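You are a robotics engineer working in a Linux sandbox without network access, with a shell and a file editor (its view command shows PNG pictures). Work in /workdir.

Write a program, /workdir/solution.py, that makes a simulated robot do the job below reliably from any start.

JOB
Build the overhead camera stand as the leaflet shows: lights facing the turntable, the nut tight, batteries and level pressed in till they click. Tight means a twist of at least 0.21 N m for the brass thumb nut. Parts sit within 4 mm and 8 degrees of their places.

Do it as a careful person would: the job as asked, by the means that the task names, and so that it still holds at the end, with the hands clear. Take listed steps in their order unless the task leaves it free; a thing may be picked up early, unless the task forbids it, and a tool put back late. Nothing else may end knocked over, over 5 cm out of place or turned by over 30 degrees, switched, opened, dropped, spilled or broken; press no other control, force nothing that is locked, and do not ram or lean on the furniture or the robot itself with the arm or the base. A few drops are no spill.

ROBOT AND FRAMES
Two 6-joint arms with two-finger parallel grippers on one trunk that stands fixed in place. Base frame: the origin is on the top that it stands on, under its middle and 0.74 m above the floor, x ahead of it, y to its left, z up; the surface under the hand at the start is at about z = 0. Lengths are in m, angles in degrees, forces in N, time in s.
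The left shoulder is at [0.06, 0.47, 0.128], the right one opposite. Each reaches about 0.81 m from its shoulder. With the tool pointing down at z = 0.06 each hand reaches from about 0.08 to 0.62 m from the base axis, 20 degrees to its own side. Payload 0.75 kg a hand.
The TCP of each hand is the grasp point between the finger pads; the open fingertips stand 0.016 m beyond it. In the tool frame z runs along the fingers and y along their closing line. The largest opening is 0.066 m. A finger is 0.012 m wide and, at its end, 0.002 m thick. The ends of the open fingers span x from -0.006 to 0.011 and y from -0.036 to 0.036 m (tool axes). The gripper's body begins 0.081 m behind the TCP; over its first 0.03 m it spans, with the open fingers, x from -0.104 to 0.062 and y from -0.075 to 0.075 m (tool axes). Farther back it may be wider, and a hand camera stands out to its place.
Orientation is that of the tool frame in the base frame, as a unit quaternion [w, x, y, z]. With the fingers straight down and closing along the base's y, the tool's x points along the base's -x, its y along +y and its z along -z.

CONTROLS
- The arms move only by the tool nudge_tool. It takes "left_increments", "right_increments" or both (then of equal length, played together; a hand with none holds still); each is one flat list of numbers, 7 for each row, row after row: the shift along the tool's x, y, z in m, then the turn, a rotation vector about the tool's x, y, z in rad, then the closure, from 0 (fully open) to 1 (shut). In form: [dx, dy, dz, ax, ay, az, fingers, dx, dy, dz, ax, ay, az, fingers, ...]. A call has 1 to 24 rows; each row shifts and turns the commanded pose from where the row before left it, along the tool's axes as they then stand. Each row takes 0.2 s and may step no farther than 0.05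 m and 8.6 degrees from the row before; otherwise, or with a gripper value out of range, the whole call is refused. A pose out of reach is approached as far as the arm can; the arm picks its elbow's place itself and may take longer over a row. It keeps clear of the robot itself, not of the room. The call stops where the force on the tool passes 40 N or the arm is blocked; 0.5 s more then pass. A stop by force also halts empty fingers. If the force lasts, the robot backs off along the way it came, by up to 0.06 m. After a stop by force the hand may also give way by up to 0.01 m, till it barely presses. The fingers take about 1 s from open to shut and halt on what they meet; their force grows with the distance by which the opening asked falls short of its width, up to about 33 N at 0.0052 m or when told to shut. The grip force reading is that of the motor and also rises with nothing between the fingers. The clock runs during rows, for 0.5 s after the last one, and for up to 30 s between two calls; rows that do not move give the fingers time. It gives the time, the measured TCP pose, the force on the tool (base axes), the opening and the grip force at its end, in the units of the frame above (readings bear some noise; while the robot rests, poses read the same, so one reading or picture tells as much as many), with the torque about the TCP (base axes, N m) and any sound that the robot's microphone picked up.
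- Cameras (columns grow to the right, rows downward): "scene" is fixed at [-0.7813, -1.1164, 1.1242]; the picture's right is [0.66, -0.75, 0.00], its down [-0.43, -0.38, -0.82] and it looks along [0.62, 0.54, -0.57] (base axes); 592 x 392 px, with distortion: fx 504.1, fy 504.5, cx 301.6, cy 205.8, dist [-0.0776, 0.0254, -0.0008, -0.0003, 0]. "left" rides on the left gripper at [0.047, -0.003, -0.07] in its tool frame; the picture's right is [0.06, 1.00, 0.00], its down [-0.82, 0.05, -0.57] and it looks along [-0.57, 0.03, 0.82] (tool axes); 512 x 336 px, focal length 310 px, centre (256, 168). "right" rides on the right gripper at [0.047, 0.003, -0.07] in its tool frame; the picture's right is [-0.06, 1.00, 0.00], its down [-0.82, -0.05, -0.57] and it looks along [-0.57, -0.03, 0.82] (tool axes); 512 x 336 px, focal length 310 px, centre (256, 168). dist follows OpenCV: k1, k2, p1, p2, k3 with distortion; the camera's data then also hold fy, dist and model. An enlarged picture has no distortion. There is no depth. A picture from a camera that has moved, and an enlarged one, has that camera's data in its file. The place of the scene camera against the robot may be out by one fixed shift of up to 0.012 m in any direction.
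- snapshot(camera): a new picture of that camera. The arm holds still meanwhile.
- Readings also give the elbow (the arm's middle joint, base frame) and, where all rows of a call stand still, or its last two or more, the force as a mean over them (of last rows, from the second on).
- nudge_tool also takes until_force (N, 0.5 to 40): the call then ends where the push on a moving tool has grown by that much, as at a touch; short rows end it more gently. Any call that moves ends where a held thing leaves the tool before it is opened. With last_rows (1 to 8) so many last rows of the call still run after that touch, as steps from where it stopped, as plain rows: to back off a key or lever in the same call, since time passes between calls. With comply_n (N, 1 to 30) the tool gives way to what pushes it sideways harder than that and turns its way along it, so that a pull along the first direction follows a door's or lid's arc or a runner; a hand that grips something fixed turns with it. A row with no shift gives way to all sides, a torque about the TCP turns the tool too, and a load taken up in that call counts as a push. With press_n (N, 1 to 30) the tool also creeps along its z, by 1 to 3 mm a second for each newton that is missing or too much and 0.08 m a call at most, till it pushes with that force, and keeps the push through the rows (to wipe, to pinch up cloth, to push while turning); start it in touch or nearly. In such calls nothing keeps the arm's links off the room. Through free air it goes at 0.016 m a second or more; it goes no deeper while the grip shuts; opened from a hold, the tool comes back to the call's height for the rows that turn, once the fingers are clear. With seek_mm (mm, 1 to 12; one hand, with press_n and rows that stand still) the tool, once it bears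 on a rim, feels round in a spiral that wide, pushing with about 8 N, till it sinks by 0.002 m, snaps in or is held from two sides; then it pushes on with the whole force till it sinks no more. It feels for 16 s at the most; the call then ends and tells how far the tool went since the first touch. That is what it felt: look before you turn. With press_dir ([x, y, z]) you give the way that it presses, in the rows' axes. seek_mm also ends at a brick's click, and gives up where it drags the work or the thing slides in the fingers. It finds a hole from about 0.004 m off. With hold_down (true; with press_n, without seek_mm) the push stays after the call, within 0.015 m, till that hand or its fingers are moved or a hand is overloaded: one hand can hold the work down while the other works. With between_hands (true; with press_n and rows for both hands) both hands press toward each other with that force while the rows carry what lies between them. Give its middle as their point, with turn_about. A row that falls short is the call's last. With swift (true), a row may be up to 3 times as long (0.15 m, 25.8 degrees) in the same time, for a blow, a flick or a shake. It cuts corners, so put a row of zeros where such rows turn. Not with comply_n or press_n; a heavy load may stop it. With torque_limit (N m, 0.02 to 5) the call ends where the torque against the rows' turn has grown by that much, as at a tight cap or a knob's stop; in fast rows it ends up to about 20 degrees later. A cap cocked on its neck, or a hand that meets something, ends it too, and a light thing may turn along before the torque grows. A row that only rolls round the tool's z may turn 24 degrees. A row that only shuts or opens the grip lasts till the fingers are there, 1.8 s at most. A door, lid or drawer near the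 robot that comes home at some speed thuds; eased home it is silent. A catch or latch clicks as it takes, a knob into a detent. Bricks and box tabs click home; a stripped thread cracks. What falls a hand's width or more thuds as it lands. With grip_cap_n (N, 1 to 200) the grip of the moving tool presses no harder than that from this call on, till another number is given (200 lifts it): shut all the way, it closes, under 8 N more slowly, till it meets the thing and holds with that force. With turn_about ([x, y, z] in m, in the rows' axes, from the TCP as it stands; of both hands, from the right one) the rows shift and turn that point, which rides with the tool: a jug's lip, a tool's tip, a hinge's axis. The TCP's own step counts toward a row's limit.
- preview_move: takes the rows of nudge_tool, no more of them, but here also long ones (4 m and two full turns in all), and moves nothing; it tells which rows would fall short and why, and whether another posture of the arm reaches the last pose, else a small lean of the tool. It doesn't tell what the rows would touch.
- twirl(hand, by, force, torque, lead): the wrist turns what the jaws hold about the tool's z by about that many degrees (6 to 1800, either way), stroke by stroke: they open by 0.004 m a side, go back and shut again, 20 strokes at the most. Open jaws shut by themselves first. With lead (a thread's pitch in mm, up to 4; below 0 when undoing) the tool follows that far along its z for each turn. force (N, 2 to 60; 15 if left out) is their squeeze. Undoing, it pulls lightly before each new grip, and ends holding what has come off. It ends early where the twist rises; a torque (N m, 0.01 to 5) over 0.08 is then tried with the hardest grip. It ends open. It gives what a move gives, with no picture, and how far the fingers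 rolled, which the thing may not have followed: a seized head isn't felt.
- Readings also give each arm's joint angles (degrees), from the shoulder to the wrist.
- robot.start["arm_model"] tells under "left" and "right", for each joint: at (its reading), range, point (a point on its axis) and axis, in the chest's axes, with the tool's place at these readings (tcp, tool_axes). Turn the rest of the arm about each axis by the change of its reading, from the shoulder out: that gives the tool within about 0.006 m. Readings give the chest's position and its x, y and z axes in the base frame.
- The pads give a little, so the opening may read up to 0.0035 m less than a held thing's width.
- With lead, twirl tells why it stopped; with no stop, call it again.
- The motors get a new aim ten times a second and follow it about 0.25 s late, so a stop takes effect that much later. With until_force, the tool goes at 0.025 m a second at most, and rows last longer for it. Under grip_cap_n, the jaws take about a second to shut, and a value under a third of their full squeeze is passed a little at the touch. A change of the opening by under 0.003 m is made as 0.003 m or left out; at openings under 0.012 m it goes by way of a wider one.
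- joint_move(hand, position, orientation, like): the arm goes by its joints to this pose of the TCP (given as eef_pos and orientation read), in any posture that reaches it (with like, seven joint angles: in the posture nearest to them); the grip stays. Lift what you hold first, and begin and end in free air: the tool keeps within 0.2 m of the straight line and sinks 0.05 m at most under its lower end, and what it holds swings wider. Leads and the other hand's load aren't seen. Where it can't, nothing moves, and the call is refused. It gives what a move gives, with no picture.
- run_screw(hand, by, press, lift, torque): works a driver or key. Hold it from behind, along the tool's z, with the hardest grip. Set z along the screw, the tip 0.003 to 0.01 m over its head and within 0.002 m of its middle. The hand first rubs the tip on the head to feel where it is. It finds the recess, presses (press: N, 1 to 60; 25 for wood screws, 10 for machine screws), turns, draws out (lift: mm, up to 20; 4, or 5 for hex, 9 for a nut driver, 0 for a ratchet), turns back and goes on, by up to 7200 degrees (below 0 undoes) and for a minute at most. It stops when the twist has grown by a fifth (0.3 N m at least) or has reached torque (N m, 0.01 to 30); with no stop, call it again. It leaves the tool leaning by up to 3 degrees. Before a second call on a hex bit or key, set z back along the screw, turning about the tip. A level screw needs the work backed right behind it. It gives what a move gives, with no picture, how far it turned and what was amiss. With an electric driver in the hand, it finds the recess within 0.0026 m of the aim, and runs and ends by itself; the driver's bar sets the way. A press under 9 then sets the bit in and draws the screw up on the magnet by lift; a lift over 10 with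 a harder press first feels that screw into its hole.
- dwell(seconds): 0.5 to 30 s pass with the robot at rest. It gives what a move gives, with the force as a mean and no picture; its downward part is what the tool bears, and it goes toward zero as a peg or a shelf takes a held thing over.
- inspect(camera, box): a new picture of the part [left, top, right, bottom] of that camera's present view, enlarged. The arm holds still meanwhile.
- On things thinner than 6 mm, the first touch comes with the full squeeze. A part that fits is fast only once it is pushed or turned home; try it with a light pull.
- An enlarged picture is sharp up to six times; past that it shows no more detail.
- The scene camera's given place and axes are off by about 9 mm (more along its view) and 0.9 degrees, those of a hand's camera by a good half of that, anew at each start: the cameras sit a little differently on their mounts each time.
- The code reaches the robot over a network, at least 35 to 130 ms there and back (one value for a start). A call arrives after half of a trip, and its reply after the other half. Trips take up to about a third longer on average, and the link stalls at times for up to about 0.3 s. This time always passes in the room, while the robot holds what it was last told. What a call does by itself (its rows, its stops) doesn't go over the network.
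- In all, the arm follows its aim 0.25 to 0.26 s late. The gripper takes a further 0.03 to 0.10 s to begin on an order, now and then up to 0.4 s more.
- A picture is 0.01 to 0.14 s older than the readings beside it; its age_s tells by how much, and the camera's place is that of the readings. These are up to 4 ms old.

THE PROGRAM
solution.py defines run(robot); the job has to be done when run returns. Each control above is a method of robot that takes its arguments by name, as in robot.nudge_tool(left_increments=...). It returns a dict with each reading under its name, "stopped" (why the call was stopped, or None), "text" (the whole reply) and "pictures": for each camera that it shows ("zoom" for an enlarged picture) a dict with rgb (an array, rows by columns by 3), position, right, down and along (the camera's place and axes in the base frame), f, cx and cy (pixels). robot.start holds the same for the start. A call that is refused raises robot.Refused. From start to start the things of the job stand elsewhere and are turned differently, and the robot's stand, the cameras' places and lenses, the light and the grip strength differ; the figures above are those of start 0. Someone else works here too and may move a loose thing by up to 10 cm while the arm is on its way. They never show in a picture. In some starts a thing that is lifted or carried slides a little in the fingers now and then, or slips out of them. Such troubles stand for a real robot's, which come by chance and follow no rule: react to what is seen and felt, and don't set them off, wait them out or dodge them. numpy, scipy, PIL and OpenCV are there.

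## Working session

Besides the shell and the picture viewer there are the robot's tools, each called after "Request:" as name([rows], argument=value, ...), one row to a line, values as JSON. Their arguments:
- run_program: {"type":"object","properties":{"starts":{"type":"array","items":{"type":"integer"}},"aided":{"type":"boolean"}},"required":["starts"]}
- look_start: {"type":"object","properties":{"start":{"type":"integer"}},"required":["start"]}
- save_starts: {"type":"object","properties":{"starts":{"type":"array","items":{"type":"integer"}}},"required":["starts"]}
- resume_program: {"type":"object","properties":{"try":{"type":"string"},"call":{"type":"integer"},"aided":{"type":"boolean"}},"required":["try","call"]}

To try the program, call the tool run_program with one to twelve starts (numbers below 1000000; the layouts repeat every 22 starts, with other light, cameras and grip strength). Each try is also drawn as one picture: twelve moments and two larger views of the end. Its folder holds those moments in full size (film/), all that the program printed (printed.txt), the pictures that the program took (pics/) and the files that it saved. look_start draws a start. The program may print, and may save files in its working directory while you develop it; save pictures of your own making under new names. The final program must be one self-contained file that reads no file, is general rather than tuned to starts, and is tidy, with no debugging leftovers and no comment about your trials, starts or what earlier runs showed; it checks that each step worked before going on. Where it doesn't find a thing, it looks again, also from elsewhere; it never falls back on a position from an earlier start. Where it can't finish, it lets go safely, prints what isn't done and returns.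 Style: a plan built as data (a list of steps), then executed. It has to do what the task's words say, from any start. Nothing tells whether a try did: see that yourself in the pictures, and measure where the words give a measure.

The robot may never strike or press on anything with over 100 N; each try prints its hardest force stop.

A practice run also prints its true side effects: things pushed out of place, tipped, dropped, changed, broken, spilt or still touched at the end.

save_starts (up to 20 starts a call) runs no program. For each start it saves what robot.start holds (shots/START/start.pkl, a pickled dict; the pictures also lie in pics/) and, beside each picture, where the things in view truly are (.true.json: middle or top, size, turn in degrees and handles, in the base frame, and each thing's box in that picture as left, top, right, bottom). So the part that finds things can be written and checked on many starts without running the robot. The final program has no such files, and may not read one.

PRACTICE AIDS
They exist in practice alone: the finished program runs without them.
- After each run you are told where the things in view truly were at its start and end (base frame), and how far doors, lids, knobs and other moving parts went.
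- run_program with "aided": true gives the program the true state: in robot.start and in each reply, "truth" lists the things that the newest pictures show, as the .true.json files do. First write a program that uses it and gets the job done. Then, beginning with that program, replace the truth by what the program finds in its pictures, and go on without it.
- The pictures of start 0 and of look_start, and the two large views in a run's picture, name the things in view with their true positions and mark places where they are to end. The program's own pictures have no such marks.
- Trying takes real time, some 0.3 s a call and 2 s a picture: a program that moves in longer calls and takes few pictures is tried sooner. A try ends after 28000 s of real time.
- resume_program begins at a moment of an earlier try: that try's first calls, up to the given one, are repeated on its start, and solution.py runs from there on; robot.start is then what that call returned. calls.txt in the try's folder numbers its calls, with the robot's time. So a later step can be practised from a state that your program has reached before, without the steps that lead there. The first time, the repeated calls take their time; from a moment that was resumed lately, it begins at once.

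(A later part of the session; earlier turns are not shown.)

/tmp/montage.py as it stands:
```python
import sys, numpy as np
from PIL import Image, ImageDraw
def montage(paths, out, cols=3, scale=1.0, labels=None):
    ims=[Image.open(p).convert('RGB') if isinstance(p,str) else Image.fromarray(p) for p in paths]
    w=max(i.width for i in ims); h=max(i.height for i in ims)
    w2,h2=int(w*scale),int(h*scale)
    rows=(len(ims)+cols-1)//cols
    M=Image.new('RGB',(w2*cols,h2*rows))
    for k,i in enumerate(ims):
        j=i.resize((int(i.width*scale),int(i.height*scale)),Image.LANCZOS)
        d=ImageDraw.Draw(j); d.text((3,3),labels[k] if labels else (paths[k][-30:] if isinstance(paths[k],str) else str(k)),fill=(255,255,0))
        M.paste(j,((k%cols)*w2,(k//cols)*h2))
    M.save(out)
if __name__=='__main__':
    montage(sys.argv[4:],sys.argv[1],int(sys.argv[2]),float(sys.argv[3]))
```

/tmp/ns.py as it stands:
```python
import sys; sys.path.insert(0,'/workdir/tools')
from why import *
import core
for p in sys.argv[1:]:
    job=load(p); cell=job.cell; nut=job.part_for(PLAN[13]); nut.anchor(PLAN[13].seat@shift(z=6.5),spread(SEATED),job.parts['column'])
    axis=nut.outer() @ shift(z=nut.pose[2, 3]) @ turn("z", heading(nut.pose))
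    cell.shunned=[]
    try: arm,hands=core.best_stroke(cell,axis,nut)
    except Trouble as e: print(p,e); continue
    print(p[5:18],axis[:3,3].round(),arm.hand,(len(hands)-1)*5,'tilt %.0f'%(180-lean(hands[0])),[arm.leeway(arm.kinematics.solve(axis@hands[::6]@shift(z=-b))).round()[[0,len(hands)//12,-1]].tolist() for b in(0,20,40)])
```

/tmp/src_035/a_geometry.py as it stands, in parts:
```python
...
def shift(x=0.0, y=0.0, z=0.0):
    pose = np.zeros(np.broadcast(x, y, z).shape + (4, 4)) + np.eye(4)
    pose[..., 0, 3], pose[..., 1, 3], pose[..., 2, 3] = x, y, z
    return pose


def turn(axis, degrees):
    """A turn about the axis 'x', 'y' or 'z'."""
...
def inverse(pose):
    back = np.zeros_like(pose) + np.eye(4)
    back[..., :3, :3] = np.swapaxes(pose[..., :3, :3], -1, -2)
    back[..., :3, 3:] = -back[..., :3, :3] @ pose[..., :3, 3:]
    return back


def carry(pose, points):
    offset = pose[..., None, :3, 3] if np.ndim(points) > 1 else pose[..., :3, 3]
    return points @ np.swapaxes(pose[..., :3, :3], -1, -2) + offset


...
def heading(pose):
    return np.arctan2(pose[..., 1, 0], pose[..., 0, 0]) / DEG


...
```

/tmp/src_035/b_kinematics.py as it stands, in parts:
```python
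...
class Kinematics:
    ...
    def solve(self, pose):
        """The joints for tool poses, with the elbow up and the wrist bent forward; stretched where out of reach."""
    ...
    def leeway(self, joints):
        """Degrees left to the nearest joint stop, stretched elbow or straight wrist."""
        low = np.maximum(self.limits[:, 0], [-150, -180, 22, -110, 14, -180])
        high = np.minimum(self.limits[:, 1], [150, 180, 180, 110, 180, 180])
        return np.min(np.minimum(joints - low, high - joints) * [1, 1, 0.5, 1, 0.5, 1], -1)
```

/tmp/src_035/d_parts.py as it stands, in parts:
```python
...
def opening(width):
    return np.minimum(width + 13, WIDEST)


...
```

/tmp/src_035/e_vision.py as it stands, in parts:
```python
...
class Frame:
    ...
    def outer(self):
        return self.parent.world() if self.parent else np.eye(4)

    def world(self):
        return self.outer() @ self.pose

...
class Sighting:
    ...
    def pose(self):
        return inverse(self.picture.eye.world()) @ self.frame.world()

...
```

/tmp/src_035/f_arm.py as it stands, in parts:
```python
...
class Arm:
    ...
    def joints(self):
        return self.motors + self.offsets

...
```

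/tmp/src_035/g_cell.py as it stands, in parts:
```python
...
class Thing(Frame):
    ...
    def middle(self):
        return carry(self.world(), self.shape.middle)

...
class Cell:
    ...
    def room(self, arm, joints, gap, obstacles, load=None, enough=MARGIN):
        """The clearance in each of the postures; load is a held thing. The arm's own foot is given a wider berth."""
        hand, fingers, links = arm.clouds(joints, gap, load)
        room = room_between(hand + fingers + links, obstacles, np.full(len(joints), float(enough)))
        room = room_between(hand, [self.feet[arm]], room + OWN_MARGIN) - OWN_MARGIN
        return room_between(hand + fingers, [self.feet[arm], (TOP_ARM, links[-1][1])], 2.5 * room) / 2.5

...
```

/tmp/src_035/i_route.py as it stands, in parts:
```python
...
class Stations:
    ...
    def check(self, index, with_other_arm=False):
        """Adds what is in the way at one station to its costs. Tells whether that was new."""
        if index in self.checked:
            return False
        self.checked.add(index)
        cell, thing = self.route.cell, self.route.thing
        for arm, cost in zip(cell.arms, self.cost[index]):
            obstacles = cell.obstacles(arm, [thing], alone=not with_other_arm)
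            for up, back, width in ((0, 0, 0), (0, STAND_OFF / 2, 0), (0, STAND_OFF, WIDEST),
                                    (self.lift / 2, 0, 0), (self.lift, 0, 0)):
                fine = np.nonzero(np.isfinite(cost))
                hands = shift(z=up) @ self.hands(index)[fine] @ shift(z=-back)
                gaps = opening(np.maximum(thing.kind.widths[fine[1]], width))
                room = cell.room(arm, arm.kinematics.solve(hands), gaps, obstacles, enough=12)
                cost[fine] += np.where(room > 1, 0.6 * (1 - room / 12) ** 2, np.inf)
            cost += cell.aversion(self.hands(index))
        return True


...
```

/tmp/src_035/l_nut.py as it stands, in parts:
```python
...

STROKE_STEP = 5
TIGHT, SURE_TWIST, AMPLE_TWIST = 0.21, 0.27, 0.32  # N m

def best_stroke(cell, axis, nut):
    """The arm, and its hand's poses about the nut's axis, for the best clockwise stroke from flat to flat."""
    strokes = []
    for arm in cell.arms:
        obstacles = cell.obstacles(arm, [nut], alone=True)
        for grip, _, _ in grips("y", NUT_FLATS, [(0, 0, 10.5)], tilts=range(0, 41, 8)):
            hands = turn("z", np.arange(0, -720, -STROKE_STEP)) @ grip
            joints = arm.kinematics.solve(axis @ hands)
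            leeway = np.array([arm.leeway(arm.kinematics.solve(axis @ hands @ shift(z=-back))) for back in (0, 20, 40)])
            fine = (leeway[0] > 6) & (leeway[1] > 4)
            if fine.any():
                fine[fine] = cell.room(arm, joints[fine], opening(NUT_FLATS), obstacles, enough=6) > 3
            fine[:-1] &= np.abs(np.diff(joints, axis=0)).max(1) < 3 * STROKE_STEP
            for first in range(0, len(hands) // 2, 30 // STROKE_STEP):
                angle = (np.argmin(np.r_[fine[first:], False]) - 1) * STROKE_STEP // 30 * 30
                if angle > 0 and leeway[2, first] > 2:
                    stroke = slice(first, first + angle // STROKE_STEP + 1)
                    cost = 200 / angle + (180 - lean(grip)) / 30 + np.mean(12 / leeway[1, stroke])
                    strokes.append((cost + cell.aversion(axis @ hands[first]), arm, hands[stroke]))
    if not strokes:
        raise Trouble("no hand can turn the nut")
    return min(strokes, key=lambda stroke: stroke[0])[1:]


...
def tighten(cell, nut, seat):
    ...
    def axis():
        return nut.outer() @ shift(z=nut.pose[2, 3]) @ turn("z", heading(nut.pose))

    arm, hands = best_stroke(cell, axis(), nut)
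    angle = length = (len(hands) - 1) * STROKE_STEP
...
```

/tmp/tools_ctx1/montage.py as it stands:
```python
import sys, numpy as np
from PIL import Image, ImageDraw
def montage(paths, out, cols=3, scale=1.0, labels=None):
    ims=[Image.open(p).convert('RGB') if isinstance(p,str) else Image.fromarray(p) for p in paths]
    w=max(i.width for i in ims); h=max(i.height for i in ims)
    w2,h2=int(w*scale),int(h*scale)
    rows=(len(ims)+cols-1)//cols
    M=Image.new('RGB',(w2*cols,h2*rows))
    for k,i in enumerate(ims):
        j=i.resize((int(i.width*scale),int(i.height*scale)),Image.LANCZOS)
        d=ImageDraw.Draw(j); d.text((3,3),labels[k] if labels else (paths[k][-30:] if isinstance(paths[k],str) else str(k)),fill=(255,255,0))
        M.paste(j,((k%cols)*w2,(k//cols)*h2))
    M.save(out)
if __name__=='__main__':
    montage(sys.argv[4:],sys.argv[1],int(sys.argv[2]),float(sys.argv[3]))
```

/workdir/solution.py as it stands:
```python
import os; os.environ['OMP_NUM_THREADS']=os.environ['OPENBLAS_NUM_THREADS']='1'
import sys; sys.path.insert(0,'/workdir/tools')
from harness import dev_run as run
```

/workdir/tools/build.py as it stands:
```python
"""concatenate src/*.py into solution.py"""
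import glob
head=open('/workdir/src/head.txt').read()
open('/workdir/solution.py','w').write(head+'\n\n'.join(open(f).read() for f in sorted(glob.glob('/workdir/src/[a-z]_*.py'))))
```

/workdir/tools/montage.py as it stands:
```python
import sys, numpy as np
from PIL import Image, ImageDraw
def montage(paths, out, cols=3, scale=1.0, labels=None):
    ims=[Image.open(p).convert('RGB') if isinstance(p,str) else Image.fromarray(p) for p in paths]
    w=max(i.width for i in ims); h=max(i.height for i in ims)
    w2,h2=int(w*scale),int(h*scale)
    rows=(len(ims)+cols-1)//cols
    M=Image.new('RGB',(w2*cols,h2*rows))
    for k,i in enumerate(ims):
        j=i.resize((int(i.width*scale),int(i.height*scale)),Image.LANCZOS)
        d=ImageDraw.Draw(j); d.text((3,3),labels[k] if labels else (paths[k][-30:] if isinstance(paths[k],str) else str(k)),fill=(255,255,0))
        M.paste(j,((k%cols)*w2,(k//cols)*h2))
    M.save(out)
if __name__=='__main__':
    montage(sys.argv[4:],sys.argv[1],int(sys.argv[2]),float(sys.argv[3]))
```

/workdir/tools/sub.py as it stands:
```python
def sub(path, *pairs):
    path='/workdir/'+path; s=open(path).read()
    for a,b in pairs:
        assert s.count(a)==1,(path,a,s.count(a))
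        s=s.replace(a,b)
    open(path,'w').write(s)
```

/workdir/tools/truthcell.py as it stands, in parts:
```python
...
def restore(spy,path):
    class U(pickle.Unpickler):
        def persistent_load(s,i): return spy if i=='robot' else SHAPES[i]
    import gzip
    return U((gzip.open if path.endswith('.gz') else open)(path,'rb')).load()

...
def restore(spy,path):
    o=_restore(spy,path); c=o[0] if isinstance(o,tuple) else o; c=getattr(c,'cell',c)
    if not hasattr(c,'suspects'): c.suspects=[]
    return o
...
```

```bash
cd /workdir; sed -n '345,379p' runs/035_start119/log.txt | grep -v -e TRUE | sed 's/ eyes.*//' | cut -c1-260; python3 tools/montage.py /tmp/m.png 1 0.8 runs/035_start119/see061.jpg runs/035_start119/see062.jpg
```

```text
   ! 607 nudge_tool None left joints allow a turn about the tool's z of: [70.0, -280.0]|heard: snap
      push [ 0.2  2.2 -8.8] [-0.1  0.9  8.8] gap 0.0
      push [ -0.5   3.  -10.5] [ 0.6  0.7 12. ] gap 0.0
      push [ 2.5  0.2 -8.7] [ 1.2 -2.7  6.1] gap 0.0
   pressed 1
   see 57 2.0s battery 0.95/655 d[-0.3, -0.3, -0.3, -0.7, 0.5, -0.1] light 0.83/1868 d[-0.1, 0.1, -0.1, -0.2, 0.3, -0.2] base 0.94/547 d[-0.1, -0.4, 0.0, 0.0, -0.0, 0.0] diffuser 0.72/598 d[0.6, -0.1, 1.0, -0.1, -0.5, 0.1]
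  BUILT left battery [-0.1 -0.1 -0.3 -0.1  0.4  0.9] true [ 4.4 -2.2 -1.1] tilt 174 yaw -173.0
== checkpoint right_battery_615 call 615 t 1192.4
## right battery real 1746 cpu 185 mem 231
  take light battery right to seat tilt 30 pad [ 0.  2. 42.] call 615
   see 58 0.2s battery 0.98/638 d[1.0, -0.0, -0.7, -0.0, 1.0, 0.0]
      run [ 1.4  1.5 -0.7]
      run [ 0.8 -0.3  0.3]
   settle right 4 calls miss [ 0.75 -0.33  0.29] ang 0.26 bias [-0.29 -1.52  0.19  0.19 -0.1  -0.67] fric [0.31 0.72 0.51 0.18 0.16 0.3 ]
   see 59 0.2s battery 0.99/449 d[0.2, -0.0, 0.0, -0.0, -0.1, 0.0]
      run [-1.5  0.2 -0.1]
  took gap 28.7
      run [-3.   0.6 -0.4]
      run [-0.2 -0.2 -0.7]
   settle right 4 calls miss [-0.2  -0.1  -0.67] ang 0.39 bias [-0.84 -0.59 -0.93 -0.29  0.74  0.06] fric [0.31 0.63 0.46 0.2  0.19 0.3 ]
   see 60 5.3s diffuser 0.75/779 d[0.1, -0.1, -0.3, -0.4, -0.2, -0.0] base 0.96/779 d[-0.0, 0.1, -0.0, -0.0, -0.0, -0.0] battery 0.81/1609 d[-0.2, -0.8, 0.8, 0.7, 0.3, -0.9] light 0.85/2398 d[-0.2, 0.5, -0.3, -0.3, -0.3, 0.0]
   look call 638 off [-0.2 -0.1 31.9  0.7 -0.5 -0.9] F [-0.3, -0.4, -0.2] gap 28.7
      run [ 0.7 -0.1 -0.1]
      run [-1.  -0.8  0.6]
      run [-0.1 -0.2 -0.5]
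   settle right 6 calls miss [-0.19 -0.23 -0.5 ] ang 0.47 bias [-0.64 -0.3  -1.01 -0.26  0.63 -0.  ] fric [0.22 0.47 0.45 0.25 0.11 0.35]
   line_up call 644 off [-0.2 -0.2 27.5 -0.1  0.4  0.2] F [0.8, 0.0, 2.3] gap 28.7
      run [ 0.2 -0.1  0.4]
   see 61 3.4s diffuser 0.48/752 d[0.1, -0.6, -1.0, -2.0, -0.4, 1.9] base 0.95/923 d[0.1, 0.3, 0.0, -0.0, 0.0, -0.1] battery 0.73/1153 d[-0.1, -0.4, 0.1, -0.1, 0.1, -0.1] light 0.75/2314 d[0.0, 0.2, 0.2, 2.6, -0.1, -0.4]
   look call 650 off [-0.1  0.1 18.7 -2.2  0.5  0.7] F [1.6, -0.2, 2.6] gap 28.7
   enter call 650 off [-0.1  0.1 18.7 -2.2  0.5  0.7] F [1.6, -0.2, 2.6] gap 28.7
   wiggle call 652 off [ 2.   1.9 17.5  1.2 -0.7 -0. ] F [-3.7, -7.0, 10.6] gap 28.7
   lower call 652 off [ 2.   1.9 17.5  1.2 -0.7 -0. ] F [-3.7, -7.0, 10.6] gap 28.7
   ! 655 nudge_tool None right joints allow a turn about the tool's z of: [300.0, -40.0]|heard: thud
```

View /tmp/m.png

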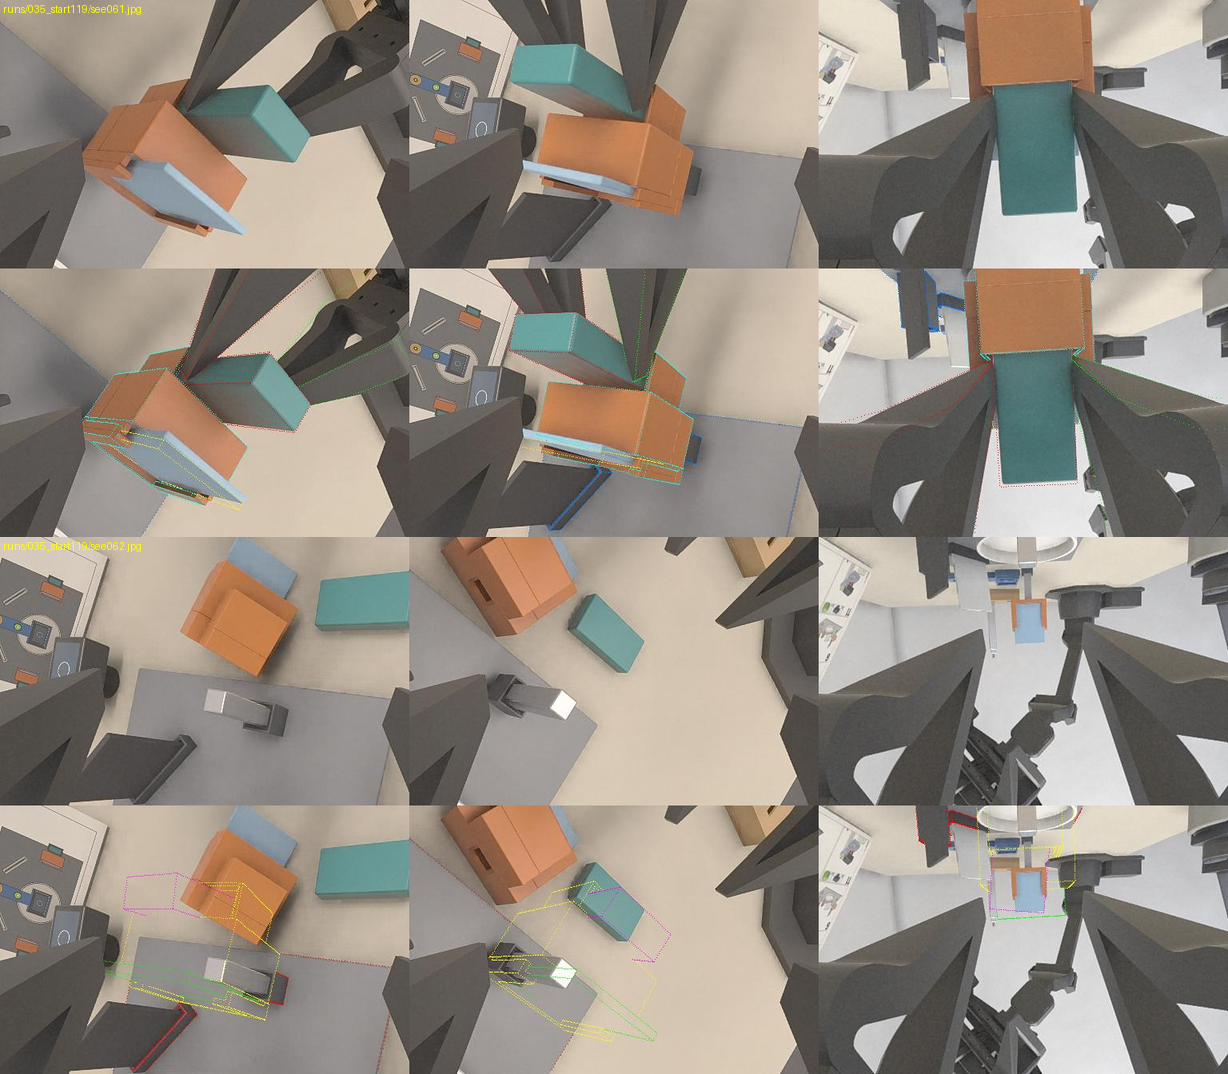

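```bash
cd /workdir; export OMP_NUM_THREADS=1; cat > /tmp/bt.py <<'E'
import sys; sys.path.insert(0,'/workdir/tools')
from why import *
cell=restore(None,'/workdir/runs/035_start119/see060.pkl.gz')[0]
arm=next(a for a in cell.arms if a.held); th=arm.held; g=inverse(th.pose); print('PAD in part',carry(g,PAD).round(1),'tool z',g[:3,2].round(2))
light=min([t for t in cell.things if t.kind is LIGHT],key=lambda t:np.linalg.norm(t.middle()-th.middle()))
seat=light.world()@PLAN[10].seat
for h in(0,4,8,12,18,27):
    H=shift(z=h)@seat@g; J=arm.kinematics.solve(H)[None]
    print(h,[cell.room(arm,J,gap,[(light.shape,light.world())],enough=12).round(1) for gap in(29,opening(30))])
E
python3 /tmp/bt.py; grep -n -A3 'def opening' src/*.py; grep -n -A22 '^def room_between' src/c_shapes.py; grep -n -A12 '^def skin' src/c_shapes.py
```

```text
PAD in part [-0.  -2.1 13.3] tool z [-0.    0.87 -0.5 ]
0 [array([-1.3]), array([2.8])]
4 [array([-1.3]), array([2.8])]
8 [array([-1.3]), array([2.8])]
12 [array([-1.3]), array([2.8])]
18 [array([0.8]), array([2.8])]
27 [array([6.3]), array([6.3])]
src/d_parts.py:35:def opening(width):
src/d_parts.py-36-    return np.minimum(width + 13, WIDEST)
src/d_parts.py-37-
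src/d_parts.py-38-
256:def room_between(movers, obstacles, room):
257-    """Lowers room to the clearances between (cloud, poses) and (shape, pose or poses); below zero they collide."""
258-    middles = np.stack([carry(poses, cloud.middle) for cloud, poses in movers], 1)
259-    reaches = np.array([cloud.reach for cloud, _ in movers])
260-    for shape, pose in obstacles:
261-        back = inverse(pose)
262-        beyond = shape.box_distance(carry(back, middles)) - reaches
263-        for k in np.flatnonzero(np.any(beyond < room[:, None], 0)):
264-            (cloud, poses), near = movers[k], (beyond[:, k] < room) & (room > -5)
265-            if near.any():
266-                points = carry((back[near] if back.ndim > 2 else back) @ poses[near], cloud.points)
267-                gaps = shape.box_distance(points)
268-                close = gaps < room[near, None] + cloud.pad
269-                if close.any():
270-                    gaps[close] = np.maximum(gaps[close], shape.distance(points[close]))
271-                    room[near] = np.minimum(room[near], gaps.min(1) - cloud.pad)
272-    return room
247:def skin(solid, spacing, pad):
248-    """A cloud over the faces of a four-sided solid."""
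249-    corners = np.array([solid.low, solid.high])[:, [0, 1, 3, 2]].reshape(2, 2, 2, 3)
250-    lengths = [np.linalg.norm(np.diff(corners, axis=k), axis=-1).max() for k in range(3)]
251-    share = grid(*(np.linspace(0, 1, int(length / spacing) + 2) for length in lengths))
252-    share = share[np.any(share % 1 == 0, 1)]
253-    return Cloud(np.einsum("in,jn,kn,ijkc->nc", *([1 - s, s] for s in share.T), corners), pad)
254-
255-
256-def room_between(movers, obstacles, room):
257-    """Lowers room to the clearances between (cloud, poses) and (shape, pose or poses); below zero they collide."""
258-    middles = np.stack([carry(poses, cloud.middle) for cloud, poses in movers], 1)
259-    reaches = np.array([cloud.reach for cloud, _ in movers])
```

```bash
cd /workdir; export OMP_NUM_THREADS=1; cat > /tmp/e5.py <<'E'
import sys; sys.path.insert(0,'/workdir/tools')
from sub import sub
sub('src/i_route.py',("""        cell, thing = self.route.cell, self.route.thing
        for arm, cost in zip(cell.arms, self.cost[index]):
""","""        cell, thing = self.route.cell, self.route.thing
        shut = thing.kind.widths
        wide, widest = opening(shut), np.full(len(shut), WIDEST)
        for arm, cost in zip(cell.arms, self.cost[index]):
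"""),
("""            for up, back, width in ((0, 0, 0), (0, STAND_OFF / 2, 0), (0, STAND_OFF, WIDEST),
                                    (self.lift / 2, 0, 0), (self.lift, 0, 0)):
""","""            for up, back, gaps in ((0, 0, wide), (0, 0, shut), (0, STAND_OFF / 2, wide), (0, STAND_OFF, widest),
                                   (self.lift / 2, 0, wide), (self.lift, 0, wide)):
"""),
("""                gaps = opening(np.maximum(thing.kind.widths[fine[1]], width))
                room = cell.room(arm, arm.kinematics.solve(hands), gaps, obstacles, enough=12)
""","""                room = cell.room(arm, arm.kinematics.solve(hands), gaps[fine[1]], obstacles, enough=12)
"""))
sub('src/l_nut.py',("""            fine = (leeway[0] > 6) & (leeway[1] > 4)
""","""            fine = (leeway[0] > 6) & (leeway[1] > 4) & (np.abs(joints[:, 5]) < WIDEST_ROLL)
"""),
("STROKE_STEP = 5\n","STROKE_STEP, WIDEST_ROLL = 5, 153\n"),
("""        return nut.outer() @ shift(z=nut.pose[2, 3]) @ turn("z", heading(nut.pose))

    arm, hands""","""        \"\"\"The nut's frame, turned to the pair of flats that lies nearest to the first.\"\"\"
        return nut.outer() @ shift(z=nut.pose[2, 3]) @ turn("z", flats + (heading(nut.pose) - flats + 15) % 30 - 15)

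    flats = heading(nut.pose)
    arm, hands"""))
E
python3 /tmp/e5.py; python3 /tmp/ns.py runs/035_start*/cp_nut_*.pkl | cut -c1-150; (timeout 560 python3 tools/plansim.py 0 6 > /tmp/ps0.txt 2>&1 &); timeout 500 python3 tools/plansim.py 6 12 > /tmp/ps1.txt 2>&1; cat /tmp/ps0.txt /tmp/ps1.txt | cut -c1-160
```

```text
035_start110/ [374. -63. 193.] right 150 tilt 16 [[15.0, 22.0, 13.0], [12.0, 21.0, 10.0], [9.0, 20.0, 5.0]]
035_start111/ [ 279. -187.  193.] right 300 tilt 0 [[19.0, 19.0, 19.0], [17.0, 17.0, 17.0], [15.0, 15.0, 15.0]]
035_start112/ [345. -16. 191.] right 120 tilt 24 [[15.0, 24.0, 16.0], [13.0, 24.0, 14.0], [11.0, 23.0, 12.0]]
035_start113/ [243.  16. 190.] left 300 tilt 0 [[12.0, 11.0, 12.0], [10.0, 9.0, 10.0], [7.0, 6.0, 7.0]]
035_start114/ [387. 182. 191.] left 270 tilt 0 [[17.0, 17.0, 17.0], [15.0, 15.0, 15.0], [13.0, 13.0, 13.0]]
035_start114/ [387. 182. 191.] left 270 tilt 0 [[17.0, 17.0, 18.0], [16.0, 15.0, 16.0], [13.0, 13.0, 13.0]]
035_start114/ [388. 182. 192.] left 270 tilt 0 [[17.0, 17.0, 17.0], [15.0, 15.0, 15.0], [13.0, 13.0, 13.0]]
035_start115/ [258.  41. 191.] left 300 tilt 0 [[14.0, 14.0, 14.0], [12.0, 11.0, 12.0], [10.0, 9.0, 9.0]]
035_start116/ [383. -18. 192.] right 120 tilt 32 [[13.0, 20.0, 17.0], [11.0, 21.0, 16.0], [9.0, 22.0, 15.0]]
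035_start117/ [412.  60. 190.] left 120 tilt 24 [[13.0, 23.0, 14.0], [11.0, 23.0, 13.0], [8.0, 22.0, 10.0]]
035_start119/ [375. -13. 193.] right 120 tilt 40 [[12.0, 15.0, 23.0], [10.0, 16.0, 23.0], [8.0, 17.0, 22.0]]
035_start119/ [375. -13. 193.] right 120 tilt 40 [[12.0, 15.0, 23.0], [10.0, 16.0, 23.0], [8.0, 17.0, 22.0]]
035_start119/ [373. -11. 193.] right 120 tilt 32 [[9.0, 21.0, 19.0], [6.0, 22.0, 19.0], [2.0, 23.0, 18.0]]
035_start121/ [346.  33. 192.] left 120 tilt 16 [[16.0, 21.0, 15.0], [14.0, 20.0, 12.0], [11.0, 19.0, 10.0]]
0 right post drop [203. 438.   6.] lean 90 first 0 shove 90 4s
1 left post drop [401. 248.   6.] lean 90 first 0 STILL STUCK 5s
1 right diffuser drop [ 199. -501.    2.] lean 90 first 0 shove 90 5s
1 nut drop [ 561. -204.    8.] lean 0 first 0 NO SHOVE 2s
2 white card drop [ 413. -363.    2.] lean 90 first 0 NO SHOVE 1s
2 nut drop [ 184. -424.    8.] lean 0 first 0 shove 120 4s
3 left light drop [628. 251.  25.] lean 180 first 0 shove 90 6s
3 left diffuser drop [ 427. -482.    2.] lean 90 first 0 shove 60 4s
3 right diffuser drop [ 272. -400.    2.] lean 90 first 0 shove 60 4s
3 right diffuser drop [ 329. -302.    2.] lean 90 first 0 shove 60 7s
4 white card drop [ 261. -154.    2.] lean 90 first 0 shove 60 4s
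4 black card drop [ 334. -132.    2.] lean 90 first 0 shove 60 5s
4 right post drop [200. 572.   6.] lean 90 first 0 STILL STUCK 4s
5 black card drop [ 376. -313.    2.] lean 90 first 0 shove 60 3s
5 right light moved [496. 311.  25.] lean 0 first 0 shove 120 3s
6 right diffuser drop [ 218. -474.    2.] lean 90 first 0 shove 60 7s
6 nut drop [187. -10.   8.] lean 180 first 0 shove 90 13s
7 left post drop [159. 565.   6.] lean 90 first 0 shove 60 6s
9 right diffuser drop [ 144. -347.    2.] lean 90 first 0 shove 90 7s
10 left post drop [163. 281.   6.] lean 90 first 0 shove 120 6s
10 right post drop [134. 373.   6.] lean 90 first 0 NO SHOVE 2s
10 right diffuser drop [ 199. -437.    2.] lean 90 first 0 shove 120 3s
11 right post drop [188. 340.   6.] lean 90 first 0 NO SHOVE 1s
11 right post drop [137. 375.   6.] lean 90 first 0 NO SHOVE 1s
11 left diffuser drop [ 219. -390.    2.] lean 90 first 0 shove 60 4s
11 right diffuser drop [ 225. -375.    2.] lean 90 first 0 shove 90 5s
Counter({'drop': 192, 'own': 96, 'moved': 54, 'drop shove': 8, 'drop NO': 3})
```

Request:
run_program(starts=[0], aided=true)

```text
start 0: the program ran to its end; ended at 0 s after 0 calls; force stops 0; side effects: none; picture: runs/036_start0/film.png
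truly, at the start (base frame, m): stand base middle [0.309, -0.063, 0.031], turned -88.0 degrees; turntable middle [0.075, -0.29, 0.014], turned 117.0 degrees; camera column middle [0.255, 0.37, 0.1], turned -93.0 degrees; camera arm middle [0.369, 0.149, 0.009], turned 93.0 degrees; small camera middle [0.487, -0.317, 0.025], turned 124.0 degrees; light post middle [0.2, 0.373, 0.046], turned -93.0 degrees; panel light middle [0.41, 0.428, 0.025], turned -120.0 degrees; daylight diffuser middle [0.278, -0.425, 0.038], turned -66.0 degrees; light post middle [0.309, 0.367, 0.046], turned -93.0 degrees; panel light middle [0.316, 0.243, 0.025], turned -170.0 degrees; daylight diffuser middle [0.318, -0.407, 0.038], turned -66.0 degrees; white bounce card middle [0.358, -0.388, 0.049], turned -66.0 degrees; black bounce card middle [0.398, -0.37, 0.049], turned -66.0 degrees; brass thumb nut middle [0.461, 0.026, 0.008], turned 109.0 degrees; light battery middle [0.041, 0.144, 0.007], turned 117.0 degrees; post block middle [0.255, 0.37, 0.015], turned -3.0 degrees
truly, at the end (base frame, m): stand base middle [0.309, -0.063, 0.031], turned -88.0 degrees; turntable middle [0.075, -0.29, 0.014], turned 117.0 degrees; camera column middle [0.255, 0.37, 0.1], turned -93.0 degrees; camera arm middle [0.369, 0.149, 0.009], turned 93.0 degrees; small camera middle [0.487, -0.317, 0.025], turned 124.0 degrees; light post middle [0.2, 0.373, 0.046], turned -93.0 degrees; panel light middle [0.41, 0.428, 0.025], turned -120.0 degrees; daylight diffuser middle [0.278, -0.425, 0.038], turned -66.0 degrees; light post middle [0.309, 0.367, 0.046], turned -93.0 degrees; panel light middle [0.316, 0.243, 0.025], turned -170.0 degrees; daylight diffuser middle [0.318, -0.407,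 0.038], turned -66.0 degrees; white bounce card middle [0.358, -0.388, 0.049], turned -66.0 degrees; black bounce card middle [0.398, -0.37, 0.049], turned -66.0 degrees; brass thumb nut middle [0.461, 0.026, 0.008], turned 109.0 degrees; light battery middle [0.041, 0.144, 0.007], turned 117.0 degrees; post block middle [0.255, 0.37, 0.015], turned -3.0 degrees
{'OPENBLAS_NUM_THREADS': '1', 'OMP_NUM_THREADS': '1'} True 1
```

```bash
cd /workdir; python3 tools/build.py; awk 'length>120' solution.py | wc -l; python3 -c "import solution"; cp solution.py /tmp/solution_037.py; cp -r src /tmp/src_037
```

```text
0
```

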